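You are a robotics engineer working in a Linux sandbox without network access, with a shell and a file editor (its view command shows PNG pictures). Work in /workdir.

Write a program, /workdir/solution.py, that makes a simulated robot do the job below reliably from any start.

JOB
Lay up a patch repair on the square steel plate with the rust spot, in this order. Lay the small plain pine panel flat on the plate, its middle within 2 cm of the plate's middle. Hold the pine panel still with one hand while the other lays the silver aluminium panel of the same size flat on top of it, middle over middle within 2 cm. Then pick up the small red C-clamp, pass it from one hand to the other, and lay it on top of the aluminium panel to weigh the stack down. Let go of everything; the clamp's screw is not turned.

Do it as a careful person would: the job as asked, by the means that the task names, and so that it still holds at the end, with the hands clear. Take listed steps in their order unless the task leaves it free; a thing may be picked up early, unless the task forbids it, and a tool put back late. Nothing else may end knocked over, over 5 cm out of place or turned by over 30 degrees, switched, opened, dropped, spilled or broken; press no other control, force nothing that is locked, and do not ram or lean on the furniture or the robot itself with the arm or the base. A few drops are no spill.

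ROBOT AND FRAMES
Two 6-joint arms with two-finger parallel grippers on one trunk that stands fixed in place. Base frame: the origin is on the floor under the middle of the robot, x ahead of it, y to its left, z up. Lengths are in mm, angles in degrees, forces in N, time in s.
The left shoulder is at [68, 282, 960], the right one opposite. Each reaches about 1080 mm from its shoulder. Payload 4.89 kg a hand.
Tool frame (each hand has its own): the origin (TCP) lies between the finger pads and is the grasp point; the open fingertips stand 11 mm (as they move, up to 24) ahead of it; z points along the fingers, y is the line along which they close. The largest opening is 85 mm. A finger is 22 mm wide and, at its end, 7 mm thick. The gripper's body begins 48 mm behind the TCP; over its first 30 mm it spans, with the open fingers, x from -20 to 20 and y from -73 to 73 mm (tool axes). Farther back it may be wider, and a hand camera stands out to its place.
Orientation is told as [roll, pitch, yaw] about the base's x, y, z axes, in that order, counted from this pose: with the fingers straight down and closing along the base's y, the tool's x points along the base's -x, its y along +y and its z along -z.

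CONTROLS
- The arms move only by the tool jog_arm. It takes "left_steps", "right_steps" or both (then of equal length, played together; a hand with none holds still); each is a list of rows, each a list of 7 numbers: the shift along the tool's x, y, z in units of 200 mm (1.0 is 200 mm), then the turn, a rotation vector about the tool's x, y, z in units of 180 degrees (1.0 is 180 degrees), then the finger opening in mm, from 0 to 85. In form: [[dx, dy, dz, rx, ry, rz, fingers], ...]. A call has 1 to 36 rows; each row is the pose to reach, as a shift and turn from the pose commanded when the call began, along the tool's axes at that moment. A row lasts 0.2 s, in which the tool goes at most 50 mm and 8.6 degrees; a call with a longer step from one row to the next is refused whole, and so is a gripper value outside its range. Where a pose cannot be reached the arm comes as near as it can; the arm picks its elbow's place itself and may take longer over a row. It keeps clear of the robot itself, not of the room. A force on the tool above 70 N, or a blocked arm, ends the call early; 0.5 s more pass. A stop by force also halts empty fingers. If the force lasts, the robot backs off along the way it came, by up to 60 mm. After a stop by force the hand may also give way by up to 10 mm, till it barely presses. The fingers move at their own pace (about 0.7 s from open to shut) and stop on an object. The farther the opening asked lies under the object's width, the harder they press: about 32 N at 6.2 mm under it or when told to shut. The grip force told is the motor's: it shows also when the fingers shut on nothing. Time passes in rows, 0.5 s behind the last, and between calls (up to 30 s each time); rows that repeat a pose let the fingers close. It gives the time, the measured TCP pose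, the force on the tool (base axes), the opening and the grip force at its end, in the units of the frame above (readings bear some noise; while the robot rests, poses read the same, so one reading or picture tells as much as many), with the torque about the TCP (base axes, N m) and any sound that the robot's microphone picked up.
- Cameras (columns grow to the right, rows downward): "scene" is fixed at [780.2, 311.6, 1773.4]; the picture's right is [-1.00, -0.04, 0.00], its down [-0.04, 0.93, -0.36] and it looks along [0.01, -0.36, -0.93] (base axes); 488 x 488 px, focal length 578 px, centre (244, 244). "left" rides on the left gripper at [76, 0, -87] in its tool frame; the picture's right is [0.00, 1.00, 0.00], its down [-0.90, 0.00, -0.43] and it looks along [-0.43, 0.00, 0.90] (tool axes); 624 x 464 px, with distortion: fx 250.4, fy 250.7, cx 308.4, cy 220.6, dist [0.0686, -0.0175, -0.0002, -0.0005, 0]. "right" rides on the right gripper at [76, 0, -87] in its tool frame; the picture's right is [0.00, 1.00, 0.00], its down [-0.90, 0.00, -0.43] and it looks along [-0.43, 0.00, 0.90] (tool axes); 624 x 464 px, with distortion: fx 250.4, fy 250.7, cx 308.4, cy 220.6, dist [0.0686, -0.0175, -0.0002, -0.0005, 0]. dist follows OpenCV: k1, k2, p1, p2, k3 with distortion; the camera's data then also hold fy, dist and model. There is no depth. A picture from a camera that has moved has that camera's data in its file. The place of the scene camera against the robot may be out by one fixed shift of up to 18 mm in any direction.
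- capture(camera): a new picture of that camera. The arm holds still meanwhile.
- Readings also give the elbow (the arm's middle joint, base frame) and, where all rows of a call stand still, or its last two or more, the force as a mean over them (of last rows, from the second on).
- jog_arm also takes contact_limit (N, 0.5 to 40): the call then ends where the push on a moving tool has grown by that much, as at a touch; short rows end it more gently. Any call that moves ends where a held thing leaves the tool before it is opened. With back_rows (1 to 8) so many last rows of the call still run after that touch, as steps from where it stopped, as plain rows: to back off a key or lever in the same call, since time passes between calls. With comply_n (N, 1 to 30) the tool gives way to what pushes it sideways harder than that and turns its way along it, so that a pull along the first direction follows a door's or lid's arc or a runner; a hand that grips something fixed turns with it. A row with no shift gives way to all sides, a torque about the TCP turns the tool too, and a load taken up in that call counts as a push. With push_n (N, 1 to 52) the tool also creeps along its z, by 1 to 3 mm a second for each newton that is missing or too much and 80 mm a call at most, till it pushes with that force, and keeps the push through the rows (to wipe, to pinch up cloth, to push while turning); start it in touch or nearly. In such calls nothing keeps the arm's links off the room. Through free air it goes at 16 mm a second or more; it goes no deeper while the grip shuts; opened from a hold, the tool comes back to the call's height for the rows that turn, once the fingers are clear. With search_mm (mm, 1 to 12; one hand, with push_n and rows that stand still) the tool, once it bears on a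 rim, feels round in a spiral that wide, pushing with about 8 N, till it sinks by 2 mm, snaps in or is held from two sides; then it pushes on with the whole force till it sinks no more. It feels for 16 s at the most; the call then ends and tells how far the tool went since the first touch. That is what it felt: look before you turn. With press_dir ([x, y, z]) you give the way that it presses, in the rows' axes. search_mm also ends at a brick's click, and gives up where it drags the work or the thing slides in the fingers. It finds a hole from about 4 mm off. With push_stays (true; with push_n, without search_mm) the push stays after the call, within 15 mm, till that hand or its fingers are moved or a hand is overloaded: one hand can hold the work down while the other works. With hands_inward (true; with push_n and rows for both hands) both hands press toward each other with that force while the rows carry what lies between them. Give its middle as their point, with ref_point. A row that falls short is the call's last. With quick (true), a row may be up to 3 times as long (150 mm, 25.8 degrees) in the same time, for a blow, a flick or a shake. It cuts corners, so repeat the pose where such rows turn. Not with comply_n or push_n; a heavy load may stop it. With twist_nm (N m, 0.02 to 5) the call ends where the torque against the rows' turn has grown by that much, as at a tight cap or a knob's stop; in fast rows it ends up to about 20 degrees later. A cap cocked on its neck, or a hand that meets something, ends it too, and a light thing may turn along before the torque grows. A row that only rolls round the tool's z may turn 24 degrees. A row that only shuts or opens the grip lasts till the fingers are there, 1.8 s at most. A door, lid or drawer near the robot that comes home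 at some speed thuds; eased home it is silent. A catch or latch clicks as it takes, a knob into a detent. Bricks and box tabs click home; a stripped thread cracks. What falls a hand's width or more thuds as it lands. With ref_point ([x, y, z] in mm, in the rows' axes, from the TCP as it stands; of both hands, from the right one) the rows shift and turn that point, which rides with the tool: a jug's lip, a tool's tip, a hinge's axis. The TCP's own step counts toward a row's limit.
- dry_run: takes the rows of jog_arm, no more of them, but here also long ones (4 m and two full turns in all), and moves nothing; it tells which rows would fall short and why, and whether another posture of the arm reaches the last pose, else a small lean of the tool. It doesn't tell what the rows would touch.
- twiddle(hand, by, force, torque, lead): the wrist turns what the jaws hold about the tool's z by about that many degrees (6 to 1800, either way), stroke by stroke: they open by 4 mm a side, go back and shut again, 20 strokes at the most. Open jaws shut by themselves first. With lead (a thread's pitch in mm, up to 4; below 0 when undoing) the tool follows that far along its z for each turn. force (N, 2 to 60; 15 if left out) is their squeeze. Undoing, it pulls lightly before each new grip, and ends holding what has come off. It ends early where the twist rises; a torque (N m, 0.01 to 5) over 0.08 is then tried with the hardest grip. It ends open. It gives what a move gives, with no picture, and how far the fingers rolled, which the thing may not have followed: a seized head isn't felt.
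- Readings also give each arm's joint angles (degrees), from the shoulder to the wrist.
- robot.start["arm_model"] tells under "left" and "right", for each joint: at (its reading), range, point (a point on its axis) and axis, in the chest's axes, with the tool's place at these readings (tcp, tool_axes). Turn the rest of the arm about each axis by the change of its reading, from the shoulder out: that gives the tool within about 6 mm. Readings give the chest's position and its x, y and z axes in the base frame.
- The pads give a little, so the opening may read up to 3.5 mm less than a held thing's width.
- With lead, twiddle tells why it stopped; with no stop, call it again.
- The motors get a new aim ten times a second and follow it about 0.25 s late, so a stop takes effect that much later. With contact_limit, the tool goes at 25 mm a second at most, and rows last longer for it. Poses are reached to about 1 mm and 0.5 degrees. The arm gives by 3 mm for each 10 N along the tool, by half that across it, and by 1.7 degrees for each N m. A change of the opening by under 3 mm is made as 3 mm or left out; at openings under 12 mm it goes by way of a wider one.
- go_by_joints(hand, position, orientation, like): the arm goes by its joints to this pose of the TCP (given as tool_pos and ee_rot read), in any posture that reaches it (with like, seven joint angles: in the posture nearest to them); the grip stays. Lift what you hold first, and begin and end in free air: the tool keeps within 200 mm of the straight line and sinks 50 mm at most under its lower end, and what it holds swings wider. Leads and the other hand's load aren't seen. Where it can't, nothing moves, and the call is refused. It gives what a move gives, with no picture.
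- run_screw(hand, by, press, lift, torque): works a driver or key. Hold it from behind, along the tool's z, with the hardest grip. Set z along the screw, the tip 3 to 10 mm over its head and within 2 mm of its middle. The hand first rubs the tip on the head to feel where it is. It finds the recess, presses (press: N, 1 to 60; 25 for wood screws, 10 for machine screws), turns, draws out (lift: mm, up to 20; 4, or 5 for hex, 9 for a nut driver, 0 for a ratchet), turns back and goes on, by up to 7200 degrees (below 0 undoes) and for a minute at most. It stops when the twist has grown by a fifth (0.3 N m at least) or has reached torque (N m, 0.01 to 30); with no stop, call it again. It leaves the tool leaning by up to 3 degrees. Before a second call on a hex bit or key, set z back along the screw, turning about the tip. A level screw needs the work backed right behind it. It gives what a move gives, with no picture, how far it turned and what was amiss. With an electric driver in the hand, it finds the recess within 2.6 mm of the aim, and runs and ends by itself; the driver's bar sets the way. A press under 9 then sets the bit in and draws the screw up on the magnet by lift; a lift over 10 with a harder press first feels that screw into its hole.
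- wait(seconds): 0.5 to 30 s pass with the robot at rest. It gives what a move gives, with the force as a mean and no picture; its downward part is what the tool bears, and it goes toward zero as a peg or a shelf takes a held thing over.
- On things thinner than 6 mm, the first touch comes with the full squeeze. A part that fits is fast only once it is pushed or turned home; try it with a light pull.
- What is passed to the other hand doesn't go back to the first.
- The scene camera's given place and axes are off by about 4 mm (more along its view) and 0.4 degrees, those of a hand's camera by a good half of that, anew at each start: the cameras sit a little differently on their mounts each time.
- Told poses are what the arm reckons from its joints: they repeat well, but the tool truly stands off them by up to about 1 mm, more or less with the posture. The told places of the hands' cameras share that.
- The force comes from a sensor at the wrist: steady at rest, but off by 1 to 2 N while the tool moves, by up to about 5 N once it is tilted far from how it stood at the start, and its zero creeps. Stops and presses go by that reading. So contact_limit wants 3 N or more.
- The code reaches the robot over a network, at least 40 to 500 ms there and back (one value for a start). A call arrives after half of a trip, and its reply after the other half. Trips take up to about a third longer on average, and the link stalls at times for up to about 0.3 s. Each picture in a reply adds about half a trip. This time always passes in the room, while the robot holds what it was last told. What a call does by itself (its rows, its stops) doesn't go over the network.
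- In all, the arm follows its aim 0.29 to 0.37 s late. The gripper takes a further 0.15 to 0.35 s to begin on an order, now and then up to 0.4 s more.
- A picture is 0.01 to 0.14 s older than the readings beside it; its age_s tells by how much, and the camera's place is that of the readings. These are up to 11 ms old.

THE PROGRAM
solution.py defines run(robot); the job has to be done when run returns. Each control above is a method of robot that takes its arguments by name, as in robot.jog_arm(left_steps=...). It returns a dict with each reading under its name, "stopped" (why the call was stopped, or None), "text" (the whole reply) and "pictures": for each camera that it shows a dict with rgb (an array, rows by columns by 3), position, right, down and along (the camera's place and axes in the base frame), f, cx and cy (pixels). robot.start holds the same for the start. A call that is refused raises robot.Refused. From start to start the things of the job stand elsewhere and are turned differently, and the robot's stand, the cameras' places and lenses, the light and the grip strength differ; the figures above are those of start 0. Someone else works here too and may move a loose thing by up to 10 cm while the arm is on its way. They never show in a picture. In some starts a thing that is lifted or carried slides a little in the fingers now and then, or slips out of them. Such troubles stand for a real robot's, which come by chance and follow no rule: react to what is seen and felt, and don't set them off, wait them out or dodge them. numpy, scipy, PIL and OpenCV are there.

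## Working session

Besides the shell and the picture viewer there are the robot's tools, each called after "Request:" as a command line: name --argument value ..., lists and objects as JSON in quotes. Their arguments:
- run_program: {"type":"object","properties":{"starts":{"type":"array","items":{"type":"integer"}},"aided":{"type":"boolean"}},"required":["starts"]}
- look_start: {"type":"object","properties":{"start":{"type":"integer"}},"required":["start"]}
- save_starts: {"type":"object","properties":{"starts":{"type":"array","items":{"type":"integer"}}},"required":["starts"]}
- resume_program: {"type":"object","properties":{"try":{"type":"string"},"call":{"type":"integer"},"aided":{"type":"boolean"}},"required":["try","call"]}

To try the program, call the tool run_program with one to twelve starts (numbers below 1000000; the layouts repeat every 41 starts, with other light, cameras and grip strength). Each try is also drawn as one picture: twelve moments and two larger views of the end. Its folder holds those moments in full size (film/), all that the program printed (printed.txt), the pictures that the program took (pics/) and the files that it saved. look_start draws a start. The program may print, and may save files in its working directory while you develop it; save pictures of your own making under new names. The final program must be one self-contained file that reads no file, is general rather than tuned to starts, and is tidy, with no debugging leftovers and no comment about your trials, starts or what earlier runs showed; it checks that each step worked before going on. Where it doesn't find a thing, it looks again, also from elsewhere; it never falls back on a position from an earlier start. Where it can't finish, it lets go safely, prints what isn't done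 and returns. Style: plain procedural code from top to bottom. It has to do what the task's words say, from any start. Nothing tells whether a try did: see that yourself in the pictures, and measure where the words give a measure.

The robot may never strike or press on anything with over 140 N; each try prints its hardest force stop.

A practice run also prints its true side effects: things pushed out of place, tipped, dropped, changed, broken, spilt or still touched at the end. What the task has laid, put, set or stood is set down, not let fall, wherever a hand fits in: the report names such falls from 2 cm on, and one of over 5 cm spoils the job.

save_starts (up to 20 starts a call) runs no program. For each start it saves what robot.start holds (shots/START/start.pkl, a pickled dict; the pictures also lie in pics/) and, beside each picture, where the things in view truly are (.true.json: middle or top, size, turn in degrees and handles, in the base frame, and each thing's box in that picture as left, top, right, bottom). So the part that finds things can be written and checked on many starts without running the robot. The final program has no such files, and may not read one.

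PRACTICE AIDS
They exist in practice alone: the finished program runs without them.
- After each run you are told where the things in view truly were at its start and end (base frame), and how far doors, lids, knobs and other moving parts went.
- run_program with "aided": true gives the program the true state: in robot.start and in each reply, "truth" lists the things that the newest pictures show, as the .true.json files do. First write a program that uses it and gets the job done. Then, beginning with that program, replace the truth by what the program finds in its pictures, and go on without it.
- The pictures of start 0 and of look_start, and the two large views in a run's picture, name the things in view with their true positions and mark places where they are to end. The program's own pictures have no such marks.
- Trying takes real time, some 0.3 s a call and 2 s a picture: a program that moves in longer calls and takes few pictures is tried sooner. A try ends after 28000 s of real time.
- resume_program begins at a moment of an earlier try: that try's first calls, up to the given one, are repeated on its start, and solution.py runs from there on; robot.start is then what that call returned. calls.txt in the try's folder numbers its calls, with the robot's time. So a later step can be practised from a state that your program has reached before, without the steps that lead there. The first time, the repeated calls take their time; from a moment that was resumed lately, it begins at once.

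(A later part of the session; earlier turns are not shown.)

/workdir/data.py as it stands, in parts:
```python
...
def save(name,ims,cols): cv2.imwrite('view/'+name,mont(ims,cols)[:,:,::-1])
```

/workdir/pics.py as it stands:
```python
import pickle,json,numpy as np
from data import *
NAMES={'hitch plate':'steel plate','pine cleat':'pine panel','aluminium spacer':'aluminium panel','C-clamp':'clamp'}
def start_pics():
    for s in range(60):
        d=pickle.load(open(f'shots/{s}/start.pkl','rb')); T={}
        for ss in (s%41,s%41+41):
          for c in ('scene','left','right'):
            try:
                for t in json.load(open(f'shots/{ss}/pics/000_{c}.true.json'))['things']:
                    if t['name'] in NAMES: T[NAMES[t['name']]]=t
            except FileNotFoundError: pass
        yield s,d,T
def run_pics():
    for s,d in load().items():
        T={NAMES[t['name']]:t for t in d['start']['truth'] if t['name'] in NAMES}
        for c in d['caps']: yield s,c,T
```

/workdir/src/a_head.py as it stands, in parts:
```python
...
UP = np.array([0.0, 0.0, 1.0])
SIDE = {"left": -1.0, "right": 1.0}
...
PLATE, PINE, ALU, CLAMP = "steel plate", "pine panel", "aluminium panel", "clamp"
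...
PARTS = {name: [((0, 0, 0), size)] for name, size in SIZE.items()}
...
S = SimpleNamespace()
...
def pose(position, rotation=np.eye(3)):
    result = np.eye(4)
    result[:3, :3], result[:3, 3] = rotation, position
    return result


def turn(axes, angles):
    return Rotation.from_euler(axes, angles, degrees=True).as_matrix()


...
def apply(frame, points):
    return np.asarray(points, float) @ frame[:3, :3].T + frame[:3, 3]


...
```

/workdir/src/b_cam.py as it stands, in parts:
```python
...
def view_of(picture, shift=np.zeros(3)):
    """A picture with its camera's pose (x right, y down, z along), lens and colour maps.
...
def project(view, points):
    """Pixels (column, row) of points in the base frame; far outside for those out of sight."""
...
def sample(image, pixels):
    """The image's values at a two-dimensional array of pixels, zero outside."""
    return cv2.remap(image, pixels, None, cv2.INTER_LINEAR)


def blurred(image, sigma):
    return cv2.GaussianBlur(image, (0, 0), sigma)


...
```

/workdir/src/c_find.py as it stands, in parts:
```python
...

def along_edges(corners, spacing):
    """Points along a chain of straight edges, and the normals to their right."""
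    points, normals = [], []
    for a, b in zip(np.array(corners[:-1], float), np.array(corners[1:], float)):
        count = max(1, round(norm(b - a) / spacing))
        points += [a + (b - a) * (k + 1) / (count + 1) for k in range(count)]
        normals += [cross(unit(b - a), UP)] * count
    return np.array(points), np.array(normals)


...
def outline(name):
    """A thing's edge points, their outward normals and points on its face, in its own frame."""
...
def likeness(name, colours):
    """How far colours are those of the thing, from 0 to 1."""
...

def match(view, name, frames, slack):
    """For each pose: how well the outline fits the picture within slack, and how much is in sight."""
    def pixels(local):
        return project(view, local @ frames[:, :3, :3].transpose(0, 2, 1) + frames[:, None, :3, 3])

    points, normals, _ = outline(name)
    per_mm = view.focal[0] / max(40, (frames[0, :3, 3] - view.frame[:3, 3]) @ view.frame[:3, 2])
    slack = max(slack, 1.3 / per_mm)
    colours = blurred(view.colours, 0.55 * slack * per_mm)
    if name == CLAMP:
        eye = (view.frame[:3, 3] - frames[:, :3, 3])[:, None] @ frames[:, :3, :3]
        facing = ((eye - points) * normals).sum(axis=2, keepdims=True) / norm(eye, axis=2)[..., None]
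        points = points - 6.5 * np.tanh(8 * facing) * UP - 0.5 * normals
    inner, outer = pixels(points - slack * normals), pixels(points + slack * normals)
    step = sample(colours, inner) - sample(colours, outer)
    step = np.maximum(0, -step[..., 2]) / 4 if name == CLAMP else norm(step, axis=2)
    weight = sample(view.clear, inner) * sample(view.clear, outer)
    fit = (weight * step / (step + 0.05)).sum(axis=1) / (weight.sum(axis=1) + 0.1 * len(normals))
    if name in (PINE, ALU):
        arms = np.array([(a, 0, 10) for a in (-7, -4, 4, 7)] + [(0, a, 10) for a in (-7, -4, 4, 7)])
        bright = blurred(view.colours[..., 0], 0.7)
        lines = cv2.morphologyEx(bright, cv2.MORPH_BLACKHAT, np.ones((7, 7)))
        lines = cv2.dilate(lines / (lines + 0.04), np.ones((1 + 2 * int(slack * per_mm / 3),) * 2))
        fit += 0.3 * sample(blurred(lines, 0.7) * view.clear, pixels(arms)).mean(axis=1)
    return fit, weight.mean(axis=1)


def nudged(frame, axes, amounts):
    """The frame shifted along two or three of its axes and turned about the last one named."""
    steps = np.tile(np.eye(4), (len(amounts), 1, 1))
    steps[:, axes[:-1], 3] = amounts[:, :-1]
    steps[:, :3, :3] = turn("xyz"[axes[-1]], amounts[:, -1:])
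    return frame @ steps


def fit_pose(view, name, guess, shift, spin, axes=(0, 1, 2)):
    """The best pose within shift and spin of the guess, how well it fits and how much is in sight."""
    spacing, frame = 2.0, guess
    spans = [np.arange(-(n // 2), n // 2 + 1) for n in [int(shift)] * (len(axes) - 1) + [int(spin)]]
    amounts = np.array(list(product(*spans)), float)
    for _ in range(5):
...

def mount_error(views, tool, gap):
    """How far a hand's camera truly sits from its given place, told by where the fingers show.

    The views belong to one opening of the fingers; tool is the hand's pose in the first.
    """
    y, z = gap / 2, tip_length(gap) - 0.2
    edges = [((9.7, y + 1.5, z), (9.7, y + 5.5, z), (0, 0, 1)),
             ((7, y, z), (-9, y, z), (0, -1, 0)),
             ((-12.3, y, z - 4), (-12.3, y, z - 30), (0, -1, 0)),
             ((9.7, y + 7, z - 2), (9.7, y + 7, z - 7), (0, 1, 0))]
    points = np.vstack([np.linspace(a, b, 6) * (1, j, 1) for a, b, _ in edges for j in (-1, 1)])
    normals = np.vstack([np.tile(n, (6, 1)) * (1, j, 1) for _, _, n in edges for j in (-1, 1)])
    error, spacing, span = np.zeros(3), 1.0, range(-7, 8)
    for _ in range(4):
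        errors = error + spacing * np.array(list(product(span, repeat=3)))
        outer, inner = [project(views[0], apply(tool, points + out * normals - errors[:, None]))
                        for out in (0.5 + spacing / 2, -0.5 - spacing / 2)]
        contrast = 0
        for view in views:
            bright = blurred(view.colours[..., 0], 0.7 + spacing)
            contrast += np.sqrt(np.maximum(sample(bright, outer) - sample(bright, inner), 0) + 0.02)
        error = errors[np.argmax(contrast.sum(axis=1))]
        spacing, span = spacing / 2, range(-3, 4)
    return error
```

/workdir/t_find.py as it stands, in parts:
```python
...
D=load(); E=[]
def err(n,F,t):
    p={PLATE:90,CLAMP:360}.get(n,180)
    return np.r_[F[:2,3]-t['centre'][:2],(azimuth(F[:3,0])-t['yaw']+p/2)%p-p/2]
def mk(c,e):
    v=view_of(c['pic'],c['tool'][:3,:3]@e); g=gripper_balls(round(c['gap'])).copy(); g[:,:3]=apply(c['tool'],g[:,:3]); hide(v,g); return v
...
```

View /workdir/view/a.png

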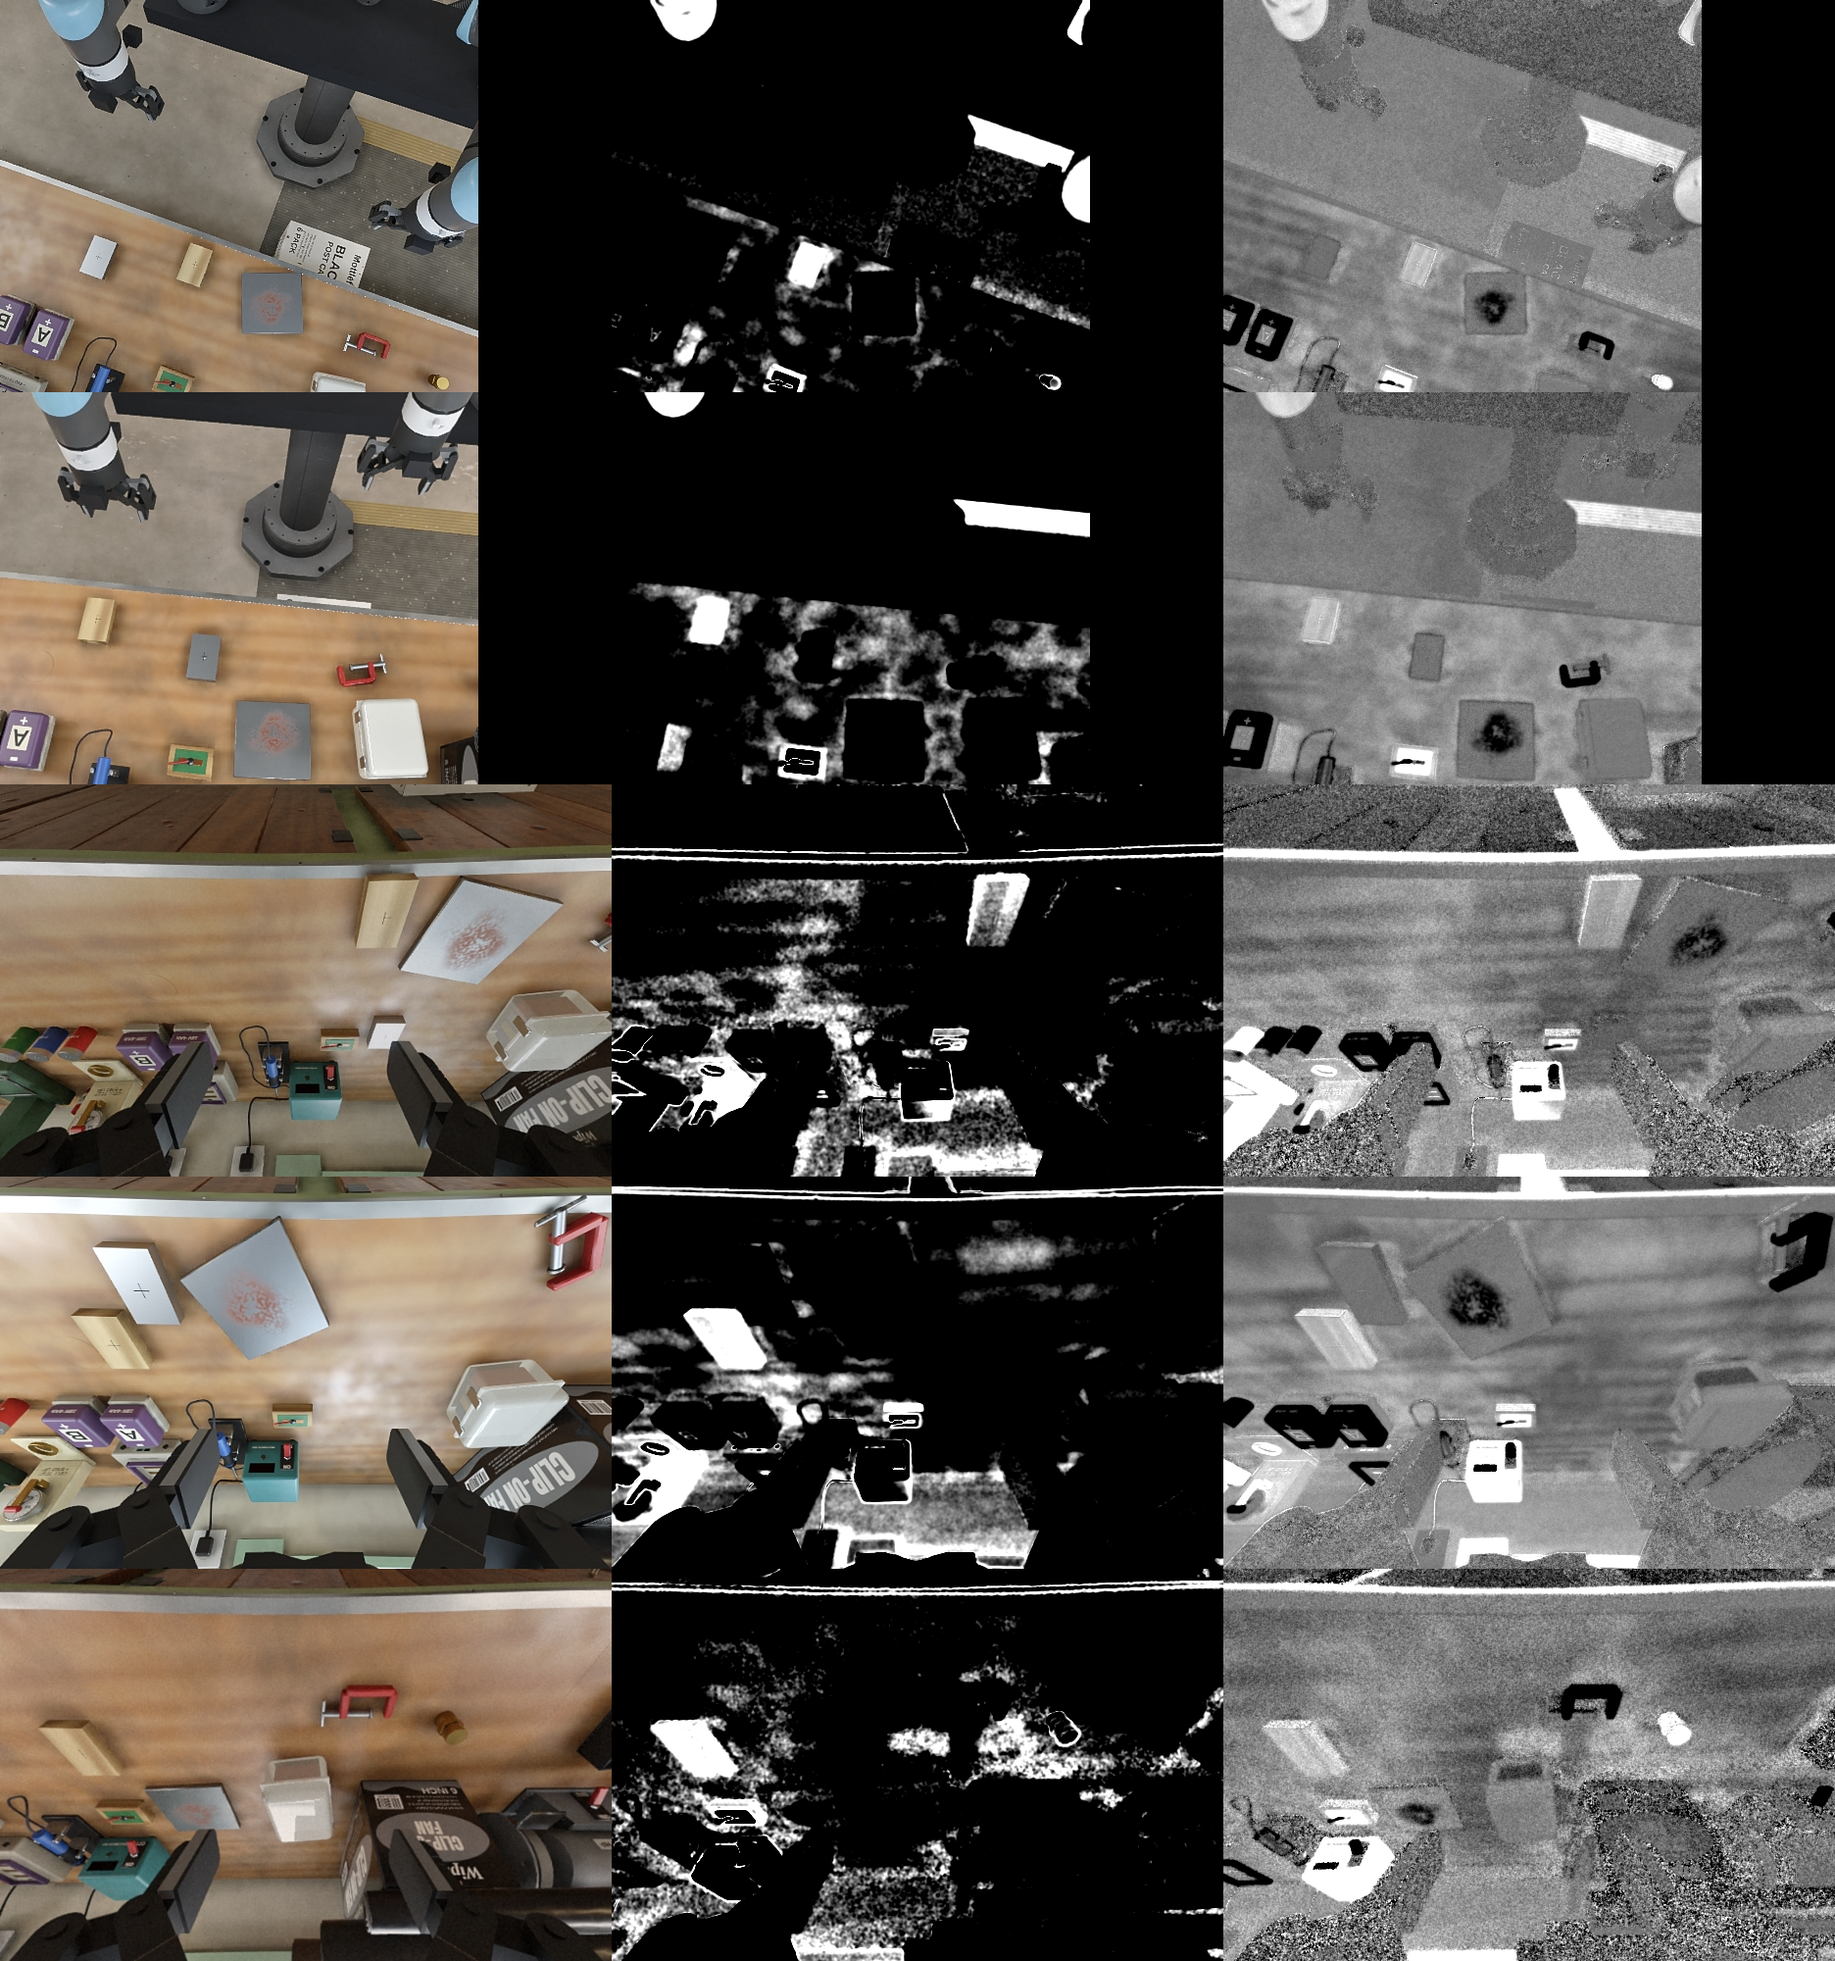

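```bash
cd /workdir && python3 - <<'E'
s=open('src/c_find.py').read()
a=s.index('def match'); b=s.index('def mount_error')
s=s[:a]+'''def match(view, name, frames, slack):
    """For each pose: how well the thing's shape fits within slack, and how much of it is in sight."""
    def pixels(local):
        return project(view, local @ frames[:, :3, :3].transpose(0, 2, 1) + frames[:, None, :3, 3])

    points, normals, _ = outline(name)
    per_mm = view.focal[0] / max(40, (frames[0, :3, 3] - view.frame[:3, 3]) @ view.frame[:3, 2])
    slack = max(slack, 1.3 / per_mm)
    colours = blurred(view.colours, 0.55 * slack * per_mm)
    if name == CLAMP:
        # Its sides are as red as its top, so the near rim shows at the bottom of the bars.
        eye = (view.frame[:3, 3] - frames[:, :3, 3])[:, None] @ frames[:, :3, :3]
        facing = ((eye - points) * normals).sum(axis=2) / norm(eye, axis=2)
        points = points - 6.5 * np.tanh(8 * facing)[..., None] * UP - 0.5 * normals
    inner, outer = pixels(points - slack * normals), pixels(points + slack * normals)
    within = sample(colours, inner)
    if name == CLAMP:
        step, rough = np.maximum(0, (sample(colours, outer) - within)[..., 2]) / 4, 0
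    else:
        step = norm(sample(colours, outer) - within, axis=2)
        rough = norm(sample(colours, pixels(points - (3 + 2 * slack) * normals)) - within, axis=2)
    weight = sample(view.clear, inner) * sample(view.clear, outer)
    fit = (weight * step / (step + rough + 0.035)).sum(axis=1)
    fit /= weight.sum(axis=1) + 0.1 * len(normals)
    if name in (PINE, ALU):
        lines = cv2.morphologyEx(blurred(view.colours[..., 0], 0.7), cv2.MORPH_BLACKHAT, np.ones((7, 7)))
        lines = cv2.dilate(lines / (lines + 0.025), np.ones((1 + 2 * int(slack * per_mm / 3),) * 2))
        on, off = sample(blurred(lines, 0.7) * view.clear, pixels(MARK)).reshape(-1, 2, 8).mean(axis=2).T
        fit += 0.4 * (on - off)
    return fit, weight.mean(axis=1)


def fit_pose(view, name, guess, shift, spin, axes=(0, 1, 2)):
    """The best pose within shift and spin of the guess, how well it fits and how much is in sight.

    It is shifted along the guess's axes named first and turned about the last one.
    """
    spacing, frame = max(2, shift / 7), guess
    counts = [int(shift / spacing)] * (len(axes) - 1) + [int(spin / spacing / 1.5)]
    for _ in range(5):
        amounts = spacing * np.array(list(product(*[range(-n, n + 1) for n in counts])))
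        steps = np.tile(np.eye(4), (len(amounts), 1, 1))
        steps[:, axes[:-1], 3] = amounts[:, :-1]
        steps[:, :3, :3] = turn("xyz"[axes[-1]], 1.5 * amounts[:, -1:])
        fits, shares = match(view, name, frame @ steps, spacing)
        best = np.argmax(fits)
        frame, spacing, counts = frame @ steps[best], spacing / 2, [2] * len(axes)
    return frame, fits[best], shares[best]


def colour_share(view, name, frame):
    """How far the thing's face has the right colours, from 0 to 1; the plate needs its rust spot."""
    colours, face = blurred(view.colours, 1.5), outline(name)[2]
    pixels = project(view, apply(frame, [face, face * (0.35, 0.35, 1)]))
    weight, (rim, middle) = sample(view.clear, pixels)[0], sample(colours, pixels)
    share = (weight * likeness(name, rim)).sum() / max(weight.sum(), 2)
    if name == PLATE and PINE not in S.laid:
        share *= np.clip((np.median(rim[:, 2]) - middle[:, 2].mean()) / 0.03, 0, 1)
    return min(1, share / 0.7)


def search(view, name, height, near=None):
    """Likely poses, best first, of the thing lying flat with its middle at this height."""
    ground = np.dstack(np.meshgrid(np.arange(540, 1200, 3), np.arange(-640, 540, 3),
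                                   [height + outline(name)[2][0, 2]])).astype(float)
    alike = sample(likeness(name, blurred(view.colours, 1)) * view.clear, project(view, ground))
    x, y = np.meshgrid(*[np.arange(-111, 112, 3)] * 2)
    period, peaks, found = {PLATE: 90, CLAMP: 360}.get(name, 180), 0, []
    for yaw in range(0, period, 10):
        local = np.dstack([x, y, 0 * x]) @ turn("z", yaw)
        beyond = np.min([(abs(local - middle) - np.array(size) / 2).max(axis=2)
                         for middle, size in PARTS[name]], axis=0)
        inside, border = beyond < 0, (beyond > 4) & (beyond < 20)
        kernel = inside / inside.sum() - border / border.sum()
        peaks = np.maximum(peaks, cv2.filter2D(alike, -1, kernel))
    if near is not None:
        peaks[norm(ground[..., :2] - near[:2], axis=2) > 150] = 0
    for _ in range(5):
        row, column = np.unravel_index(np.argmax(peaks), peaks.shape)
        if peaks[row, column] < 0.15:
            break
        guess = pose([*ground[row, column, :2], height])
        frame, fit, share = fit_pose(view, name, guess, 21, period / 2)
        found.append((fit * min(1, share / 0.6) * (0.4 + 0.6 * colour_share(view, name, frame)), frame))
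        cv2.circle(peaks, (int(column), int(row)), 14, 0, -1)
    return sorted(found, key=lambda entry: -entry[0])


'''+s[b:]
s=s.replace('''def along_edges''','''# Points on the cross that marks a panel's middle, then points between its arms.
MARK = np.array([(r * np.cos(a), r * np.sin(a), 10) for first, radii in ((0, (4, 7.5)), (0.785, (8, 12)))
                 for r in radii for a in first + np.arange(4) * np.pi / 2])


def along_edges''')
open('src/c_find.py','w').write(s)
E
cat > t_search.py <<'E'
from t_find import *
import sys
S.laid=set()
np.set_printoptions(precision=1,suppress=True,linewidth=170)
H={PLATE:816,PINE:820,ALU:820,CLAMP:818}; R={}
def do(tag,v,T,tol):
    for n,t in T.items():
        t0=time.time(); f=search(v,n,H[n]); dt=time.time()-t0
        vis=match(v,n,pose(t['centre'],turn('z',t['yaw']))[None],2)[1][0]
        good=[(q,e) for q,F in f for e in [err(n,F,t)] if norm(e[:2])<tol and abs(e[2])<6]
        bad=[(q,e) for q,F in f for e in [err(n,F,t)] if not(norm(e[:2])<tol and abs(e[2])<6)]
        q,e=good[0] if good else (0,np.zeros(3)); b,eb=bad[0] if bad else (0,0)
        R.setdefault((tag[0],n),[]).append((q,b,vis,dt,*e))
        if (vis>.8 and q<=b and tag[0]!='hove') or b>.5: print(tag,n,'q %.2f bad %.2f vis %.2f'%(q,b,vis),eb)
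if sys.argv[1]=='scene':
  for s,st,T in start_pics(): do(('scene',s),view_of(st['pictures']['scene']),T,32)
else:
  for s,d in D.items():
    T={NAMES[t['name']]:t for t in d['start']['truth'] if t['name'] in NAMES}
    M={h:mount_error([view_of(d['start']['pictures'][h])],pose(d['start'][h+'_tool_pos'],np.diag([-1.,1,-1])),85.2)*(s!=0) for h in SIDE}
    for k,c in enumerate(d['caps']):
        if k in (0,2,4,5,6,9): do((c['tag'][:4],s,k),mk(c,M[c['hand']]),T,10)
for k,a in R.items():
    a=np.array(a); g=(a[:,2]>.8)
    print(k,(a[g,0]>a[g,1]).sum(),'of',g.sum(),'good q',np.percentile(a[g,0],[0,10,50])*100,'bad',np.percentile(a[:,1],[50,90,100])*100,'dt %.2f'%a[:,3].mean(),'err',a[g,4:].mean(0),a[g,4:].std(0))
E
export OMP_NUM_THREADS=1 OPENBLAS_NUM_THREADS=1; (python3 t_search.py scene > /tmp/o1 2>&1 &  python3 t_search.py hand > /tmp/o2 2>&1; wait); tail -n 30 /tmp/o1 /tmp/o2
```

```text
==> /tmp/o1 <==
('scene', 39) clamp q 0.72 bad 0.55 vis 1.00 [ 480.6 -683.2 -140.9]
('scene', 40) aluminium panel q 0.92 bad 0.53 vis 1.00 [128.9 338.8 -88.3]
('scene', 40) clamp q 0.72 bad 0.52 vis 1.00 [ 242.  -552.9  -18. ]
('scene', 41) aluminium panel q 0.87 bad 0.54 vis 1.00 [  9.9 475.7 -82.7]
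('scene', 42) clamp q 0.75 bad 0.54 vis 1.00 [ 206.8 -762.4   70.2]
('scene', 43) aluminium panel q 0.91 bad 0.52 vis 1.00 [-41.7  95.8 -58.2]
('scene', 44) aluminium panel q 0.85 bad 0.58 vis 1.00 [-85.2 416.   88.3]
('scene', 45) aluminium panel q 0.87 bad 0.50 vis 1.00 [-84.4 173.5   5.6]
('scene', 45) clamp q 0.73 bad 0.50 vis 1.00 [ 229.7 -745.9  162.3]
('scene', 46) aluminium panel q 0.79 bad 0.59 vis 1.00 [244.7 714.2  -6.8]
('scene', 46) clamp q 0.71 bad 0.54 vis 1.00 [ 189.  -827.   -88.3]
('scene', 47) aluminium panel q 0.85 bad 0.50 vis 1.00 [ 61.3 192.4  -1.4]
('scene', 48) aluminium panel q 0.87 bad 0.55 vis 1.00 [-30.1 458.4  21.7]
('scene', 49) aluminium panel q 0.85 bad 0.51 vis 1.00 [ 64.2 233.9  53.4]
('scene', 50) aluminium panel q 0.86 bad 0.63 vis 1.00 [436.8 840.    3.1]
('scene', 51) aluminium panel q 0.86 bad 0.55 vis 1.00 [-83.9 134.9 -85.8]
('scene', 52) aluminium panel q 0.90 bad 0.52 vis 1.00 [308.6 262.7  60.8]
('scene', 53) aluminium panel q 0.85 bad 0.51 vis 1.00 [ 60.6 142.2 -60.8]
('scene', 54) pine panel q 0.70 bad 0.54 vis 1.00 [-223.3  472.6   -1.4]
('scene', 54) aluminium panel q 0.90 bad 0.52 vis 1.00 [-52.7 303.8  18.6]
('scene', 55) pine panel q 0.67 bad 0.51 vis 1.00 [-19.6  17.   83. ]
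('scene', 55) aluminium panel q 0.87 bad 0.64 vis 1.00 [217.  835.6 -89.2]
('scene', 56) aluminium panel q 0.84 bad 0.65 vis 1.00 [-91.7 445.   89.2]
('scene', 57) aluminium panel q 0.87 bad 0.52 vis 1.00 [ 17.8 390.   29.8]
('scene', 58) aluminium panel q 0.86 bad 0.63 vis 1.00 [383.6 699.  -81.3]
('scene', 59) aluminium panel q 0.86 bad 0.52 vis 1.00 [  3.2 149.3 -40.8]
('scene', 'pine panel') 60 of 60 good q [62.5 66.4 74.4] bad [45.8 50.1 65.4] dt 0.83 err [-0.8 -1.   0.7] [6.  6.9 0.6]
('scene', 'steel plate') 60 of 60 good q [64.  66.3 68.7] bad [23.3 34.7 43.3] dt 0.39 err [0.2 0.7 0. ] [6.  6.6 0.5]
('scene', 'aluminium panel') 60 of 60 good q [73.2 80.9 86.3] bad [53.4 63.3 72.1] dt 0.83 err [-0.9 -1.8  0. ] [6.1 6.7 0.4]
('scene', 'clamp') 60 of 60 good q [67.9 70.6 72.5] bad [46.6 54.2 58.7] dt 1.24 err [-1.8  3.5  0.2] [5.9 7.1 0.8]

==> /tmp/o2 <==
('ster', 3, 2) aluminium panel q 0.96 bad 0.59 vis 1.00 [-47.3   0.2  -3.4]
('look', 3, 4) aluminium panel q 0.00 bad 0.51 vis 0.00 [ 93.3 268.8 -77.1]
('look', 3, 5) pine panel q 0.96 bad 0.51 vis 1.00 [-45.9   0.1  -2. ]
('look', 3, 6) aluminium panel q 0.92 bad 0.66 vis 1.00 [-70.9 149.9  89.7]
('look', 3, 9) aluminium panel q 0.00 bad 0.57 vis 0.00 [-72.8 410.2  89.2]
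('ster', 34, 2) pine panel q 0.86 bad 0.53 vis 1.00 [198.9 -51.9 -86.3]
('ster', 34, 2) aluminium panel q 0.96 bad 0.54 vis 1.00 [392.2 691.4  61.3]
('look', 34, 5) pine panel q 0.94 bad 0.53 vis 1.00 [-46.4  -0.3  -0.3]
('look', 34, 5) aluminium panel q 0.93 bad 0.56 vis 0.88 [-15.6  -1.4   0.6]
('look', 34, 6) aluminium panel q 0.92 bad 0.55 vis 1.00 [-22.   -0.8  -0.3]
('ster', 38, 0) aluminium panel q 0.00 bad 0.51 vis 0.00 [-19.8 389.7  42.8]
('look', 38, 6) pine panel q 0.93 bad 0.51 vis 0.71 [ 269.  -278.4  -85.5]
('look', 38, 6) aluminium panel q 0.97 bad 0.58 vis 1.00 [292.3 155.1  -0.8]
('look', 38, 9) aluminium panel q 0.00 bad 0.53 vis 0.00 [ -9.9 485.7 -47.3]
('look', 40, 6) pine panel q 0.00 bad 0.60 vis 0.00 [ 355.8 -358.9    0.6]
('look', 40, 9) steel plate q 0.00 bad 0.34 vis 1.00 [-15.4  -0.7  -0.4]
('ster', 5, 0) aluminium panel q 0.00 bad 0.53 vis 0.00 [250.8 370.3   3.1]
('look', 5, 6) aluminium panel q 0.83 bad 0.65 vis 1.00 [-69.3 187.3 -89.7]
('look', 5, 9) aluminium panel q 0.00 bad 0.51 vis 0.00 [236.3 317.6 -87.7]
('look', 50, 5) pine panel q 0.99 bad 0.55 vis 1.00 [323.2 -92.5  -0.3]
('look', 50, 5) aluminium panel q 0.00 bad 0.56 vis 0.00 [ 71.9 311.2  78.2]
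('look', 50, 6) aluminium panel q 0.98 bad 0.55 vis 1.00 [-90.7 130.8  89.2]
('ster', 'pine panel') 13 of 14 good q [ 0.  60.4 75.5] bad [44.9 54.8 58.1] dt 0.85 err [0.1 0.5 0.2] [1.1 1.2 0.2]
('ster', 'steel plate') 23 of 23 good q [48.  52.6 56.3] bad [22.1 36.8 40.9] dt 0.42 err [-0.1  0.1 -0.3] [1.5 1.5 0.7]
('ster', 'aluminium panel') 13 of 13 good q [70.  77.4 89. ] bad [50.1 54.  59.5] dt 0.84 err [-0.1  0.3  0.1] [1.  1.  0.3]
('ster', 'clamp') 18 of 18 good q [52.5 56.3 63.1] bad [37.  45.7 46.2] dt 1.24 err [ 0.3 -0.5  0.2] [2.1 1.9 1.3]
('look', 'pine panel') 18 of 18 good q [81.4 84.  91.7] bad [41.5 50.7 60.3] dt 0.86 err [ 0.2 -0.1 -0.1] [0.5 0.8 0.2]
('look', 'steel plate') 23 of 24 good q [ 0.  40.9 46. ] bad [23.  33.5 40. ] dt 0.41 err [ 0.6 -0.3 -0.1] [1.7 1.8 0.7]
('look', 'aluminium panel') 16 of 16 good q [80.9 85.1 93.8] bad [49.3 57.9 66.1] dt 0.84 err [ 0.3 -0.5  0.1] [0.7 1.  0.3]
('look', 'clamp') 18 of 18 good q [50.5 51.5 65.3] bad [32.1 40.3 45.9] dt 1.16 err [ 0.4  0.2 -0. ] [1.2 1.3 1.2]
```

```bash
cd /workdir && cat > t_zoom3.py <<'E'
from t_find import *
ims=[]
def rect(v,F,z,hx,hy,s):
    g=np.stack(np.meshgrid(np.arange(-hx*s,hx*s)/s,-np.arange(-hy*s,hy*s)/s,[z]),-1)[:,:,0]
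    im=cv2.remap(v.rgb,project(v,apply(F,g)),None,cv2.INTER_CUBIC); g=im.copy()
    cv2.rectangle(g,(int((hx-70)*s),)*2,(int((hx+70)*s),)*2,(0,255,0))
    return cv2.addWeighted(im,.5,g,.5,0)
for s in (12,3,38,50,40,26):
    d=D[s]; T={NAMES[t['name']]:t for t in d['start']['truth'] if t['name'] in NAMES}; t=T[PLATE]
    e=mount_error([view_of(d['start']['pictures']['right'])],pose(d['start']['right_tool_pos'],np.diag([-1.,1,-1])),85.2)
    ims.append(rect(mk(d['caps'][4],e),pose(t['centre'],turn('z',t['yaw'])),6,80,80,4))
save('a.png',ims,3)
E
python3 t_zoom3.py
```

```text
(no output)
```

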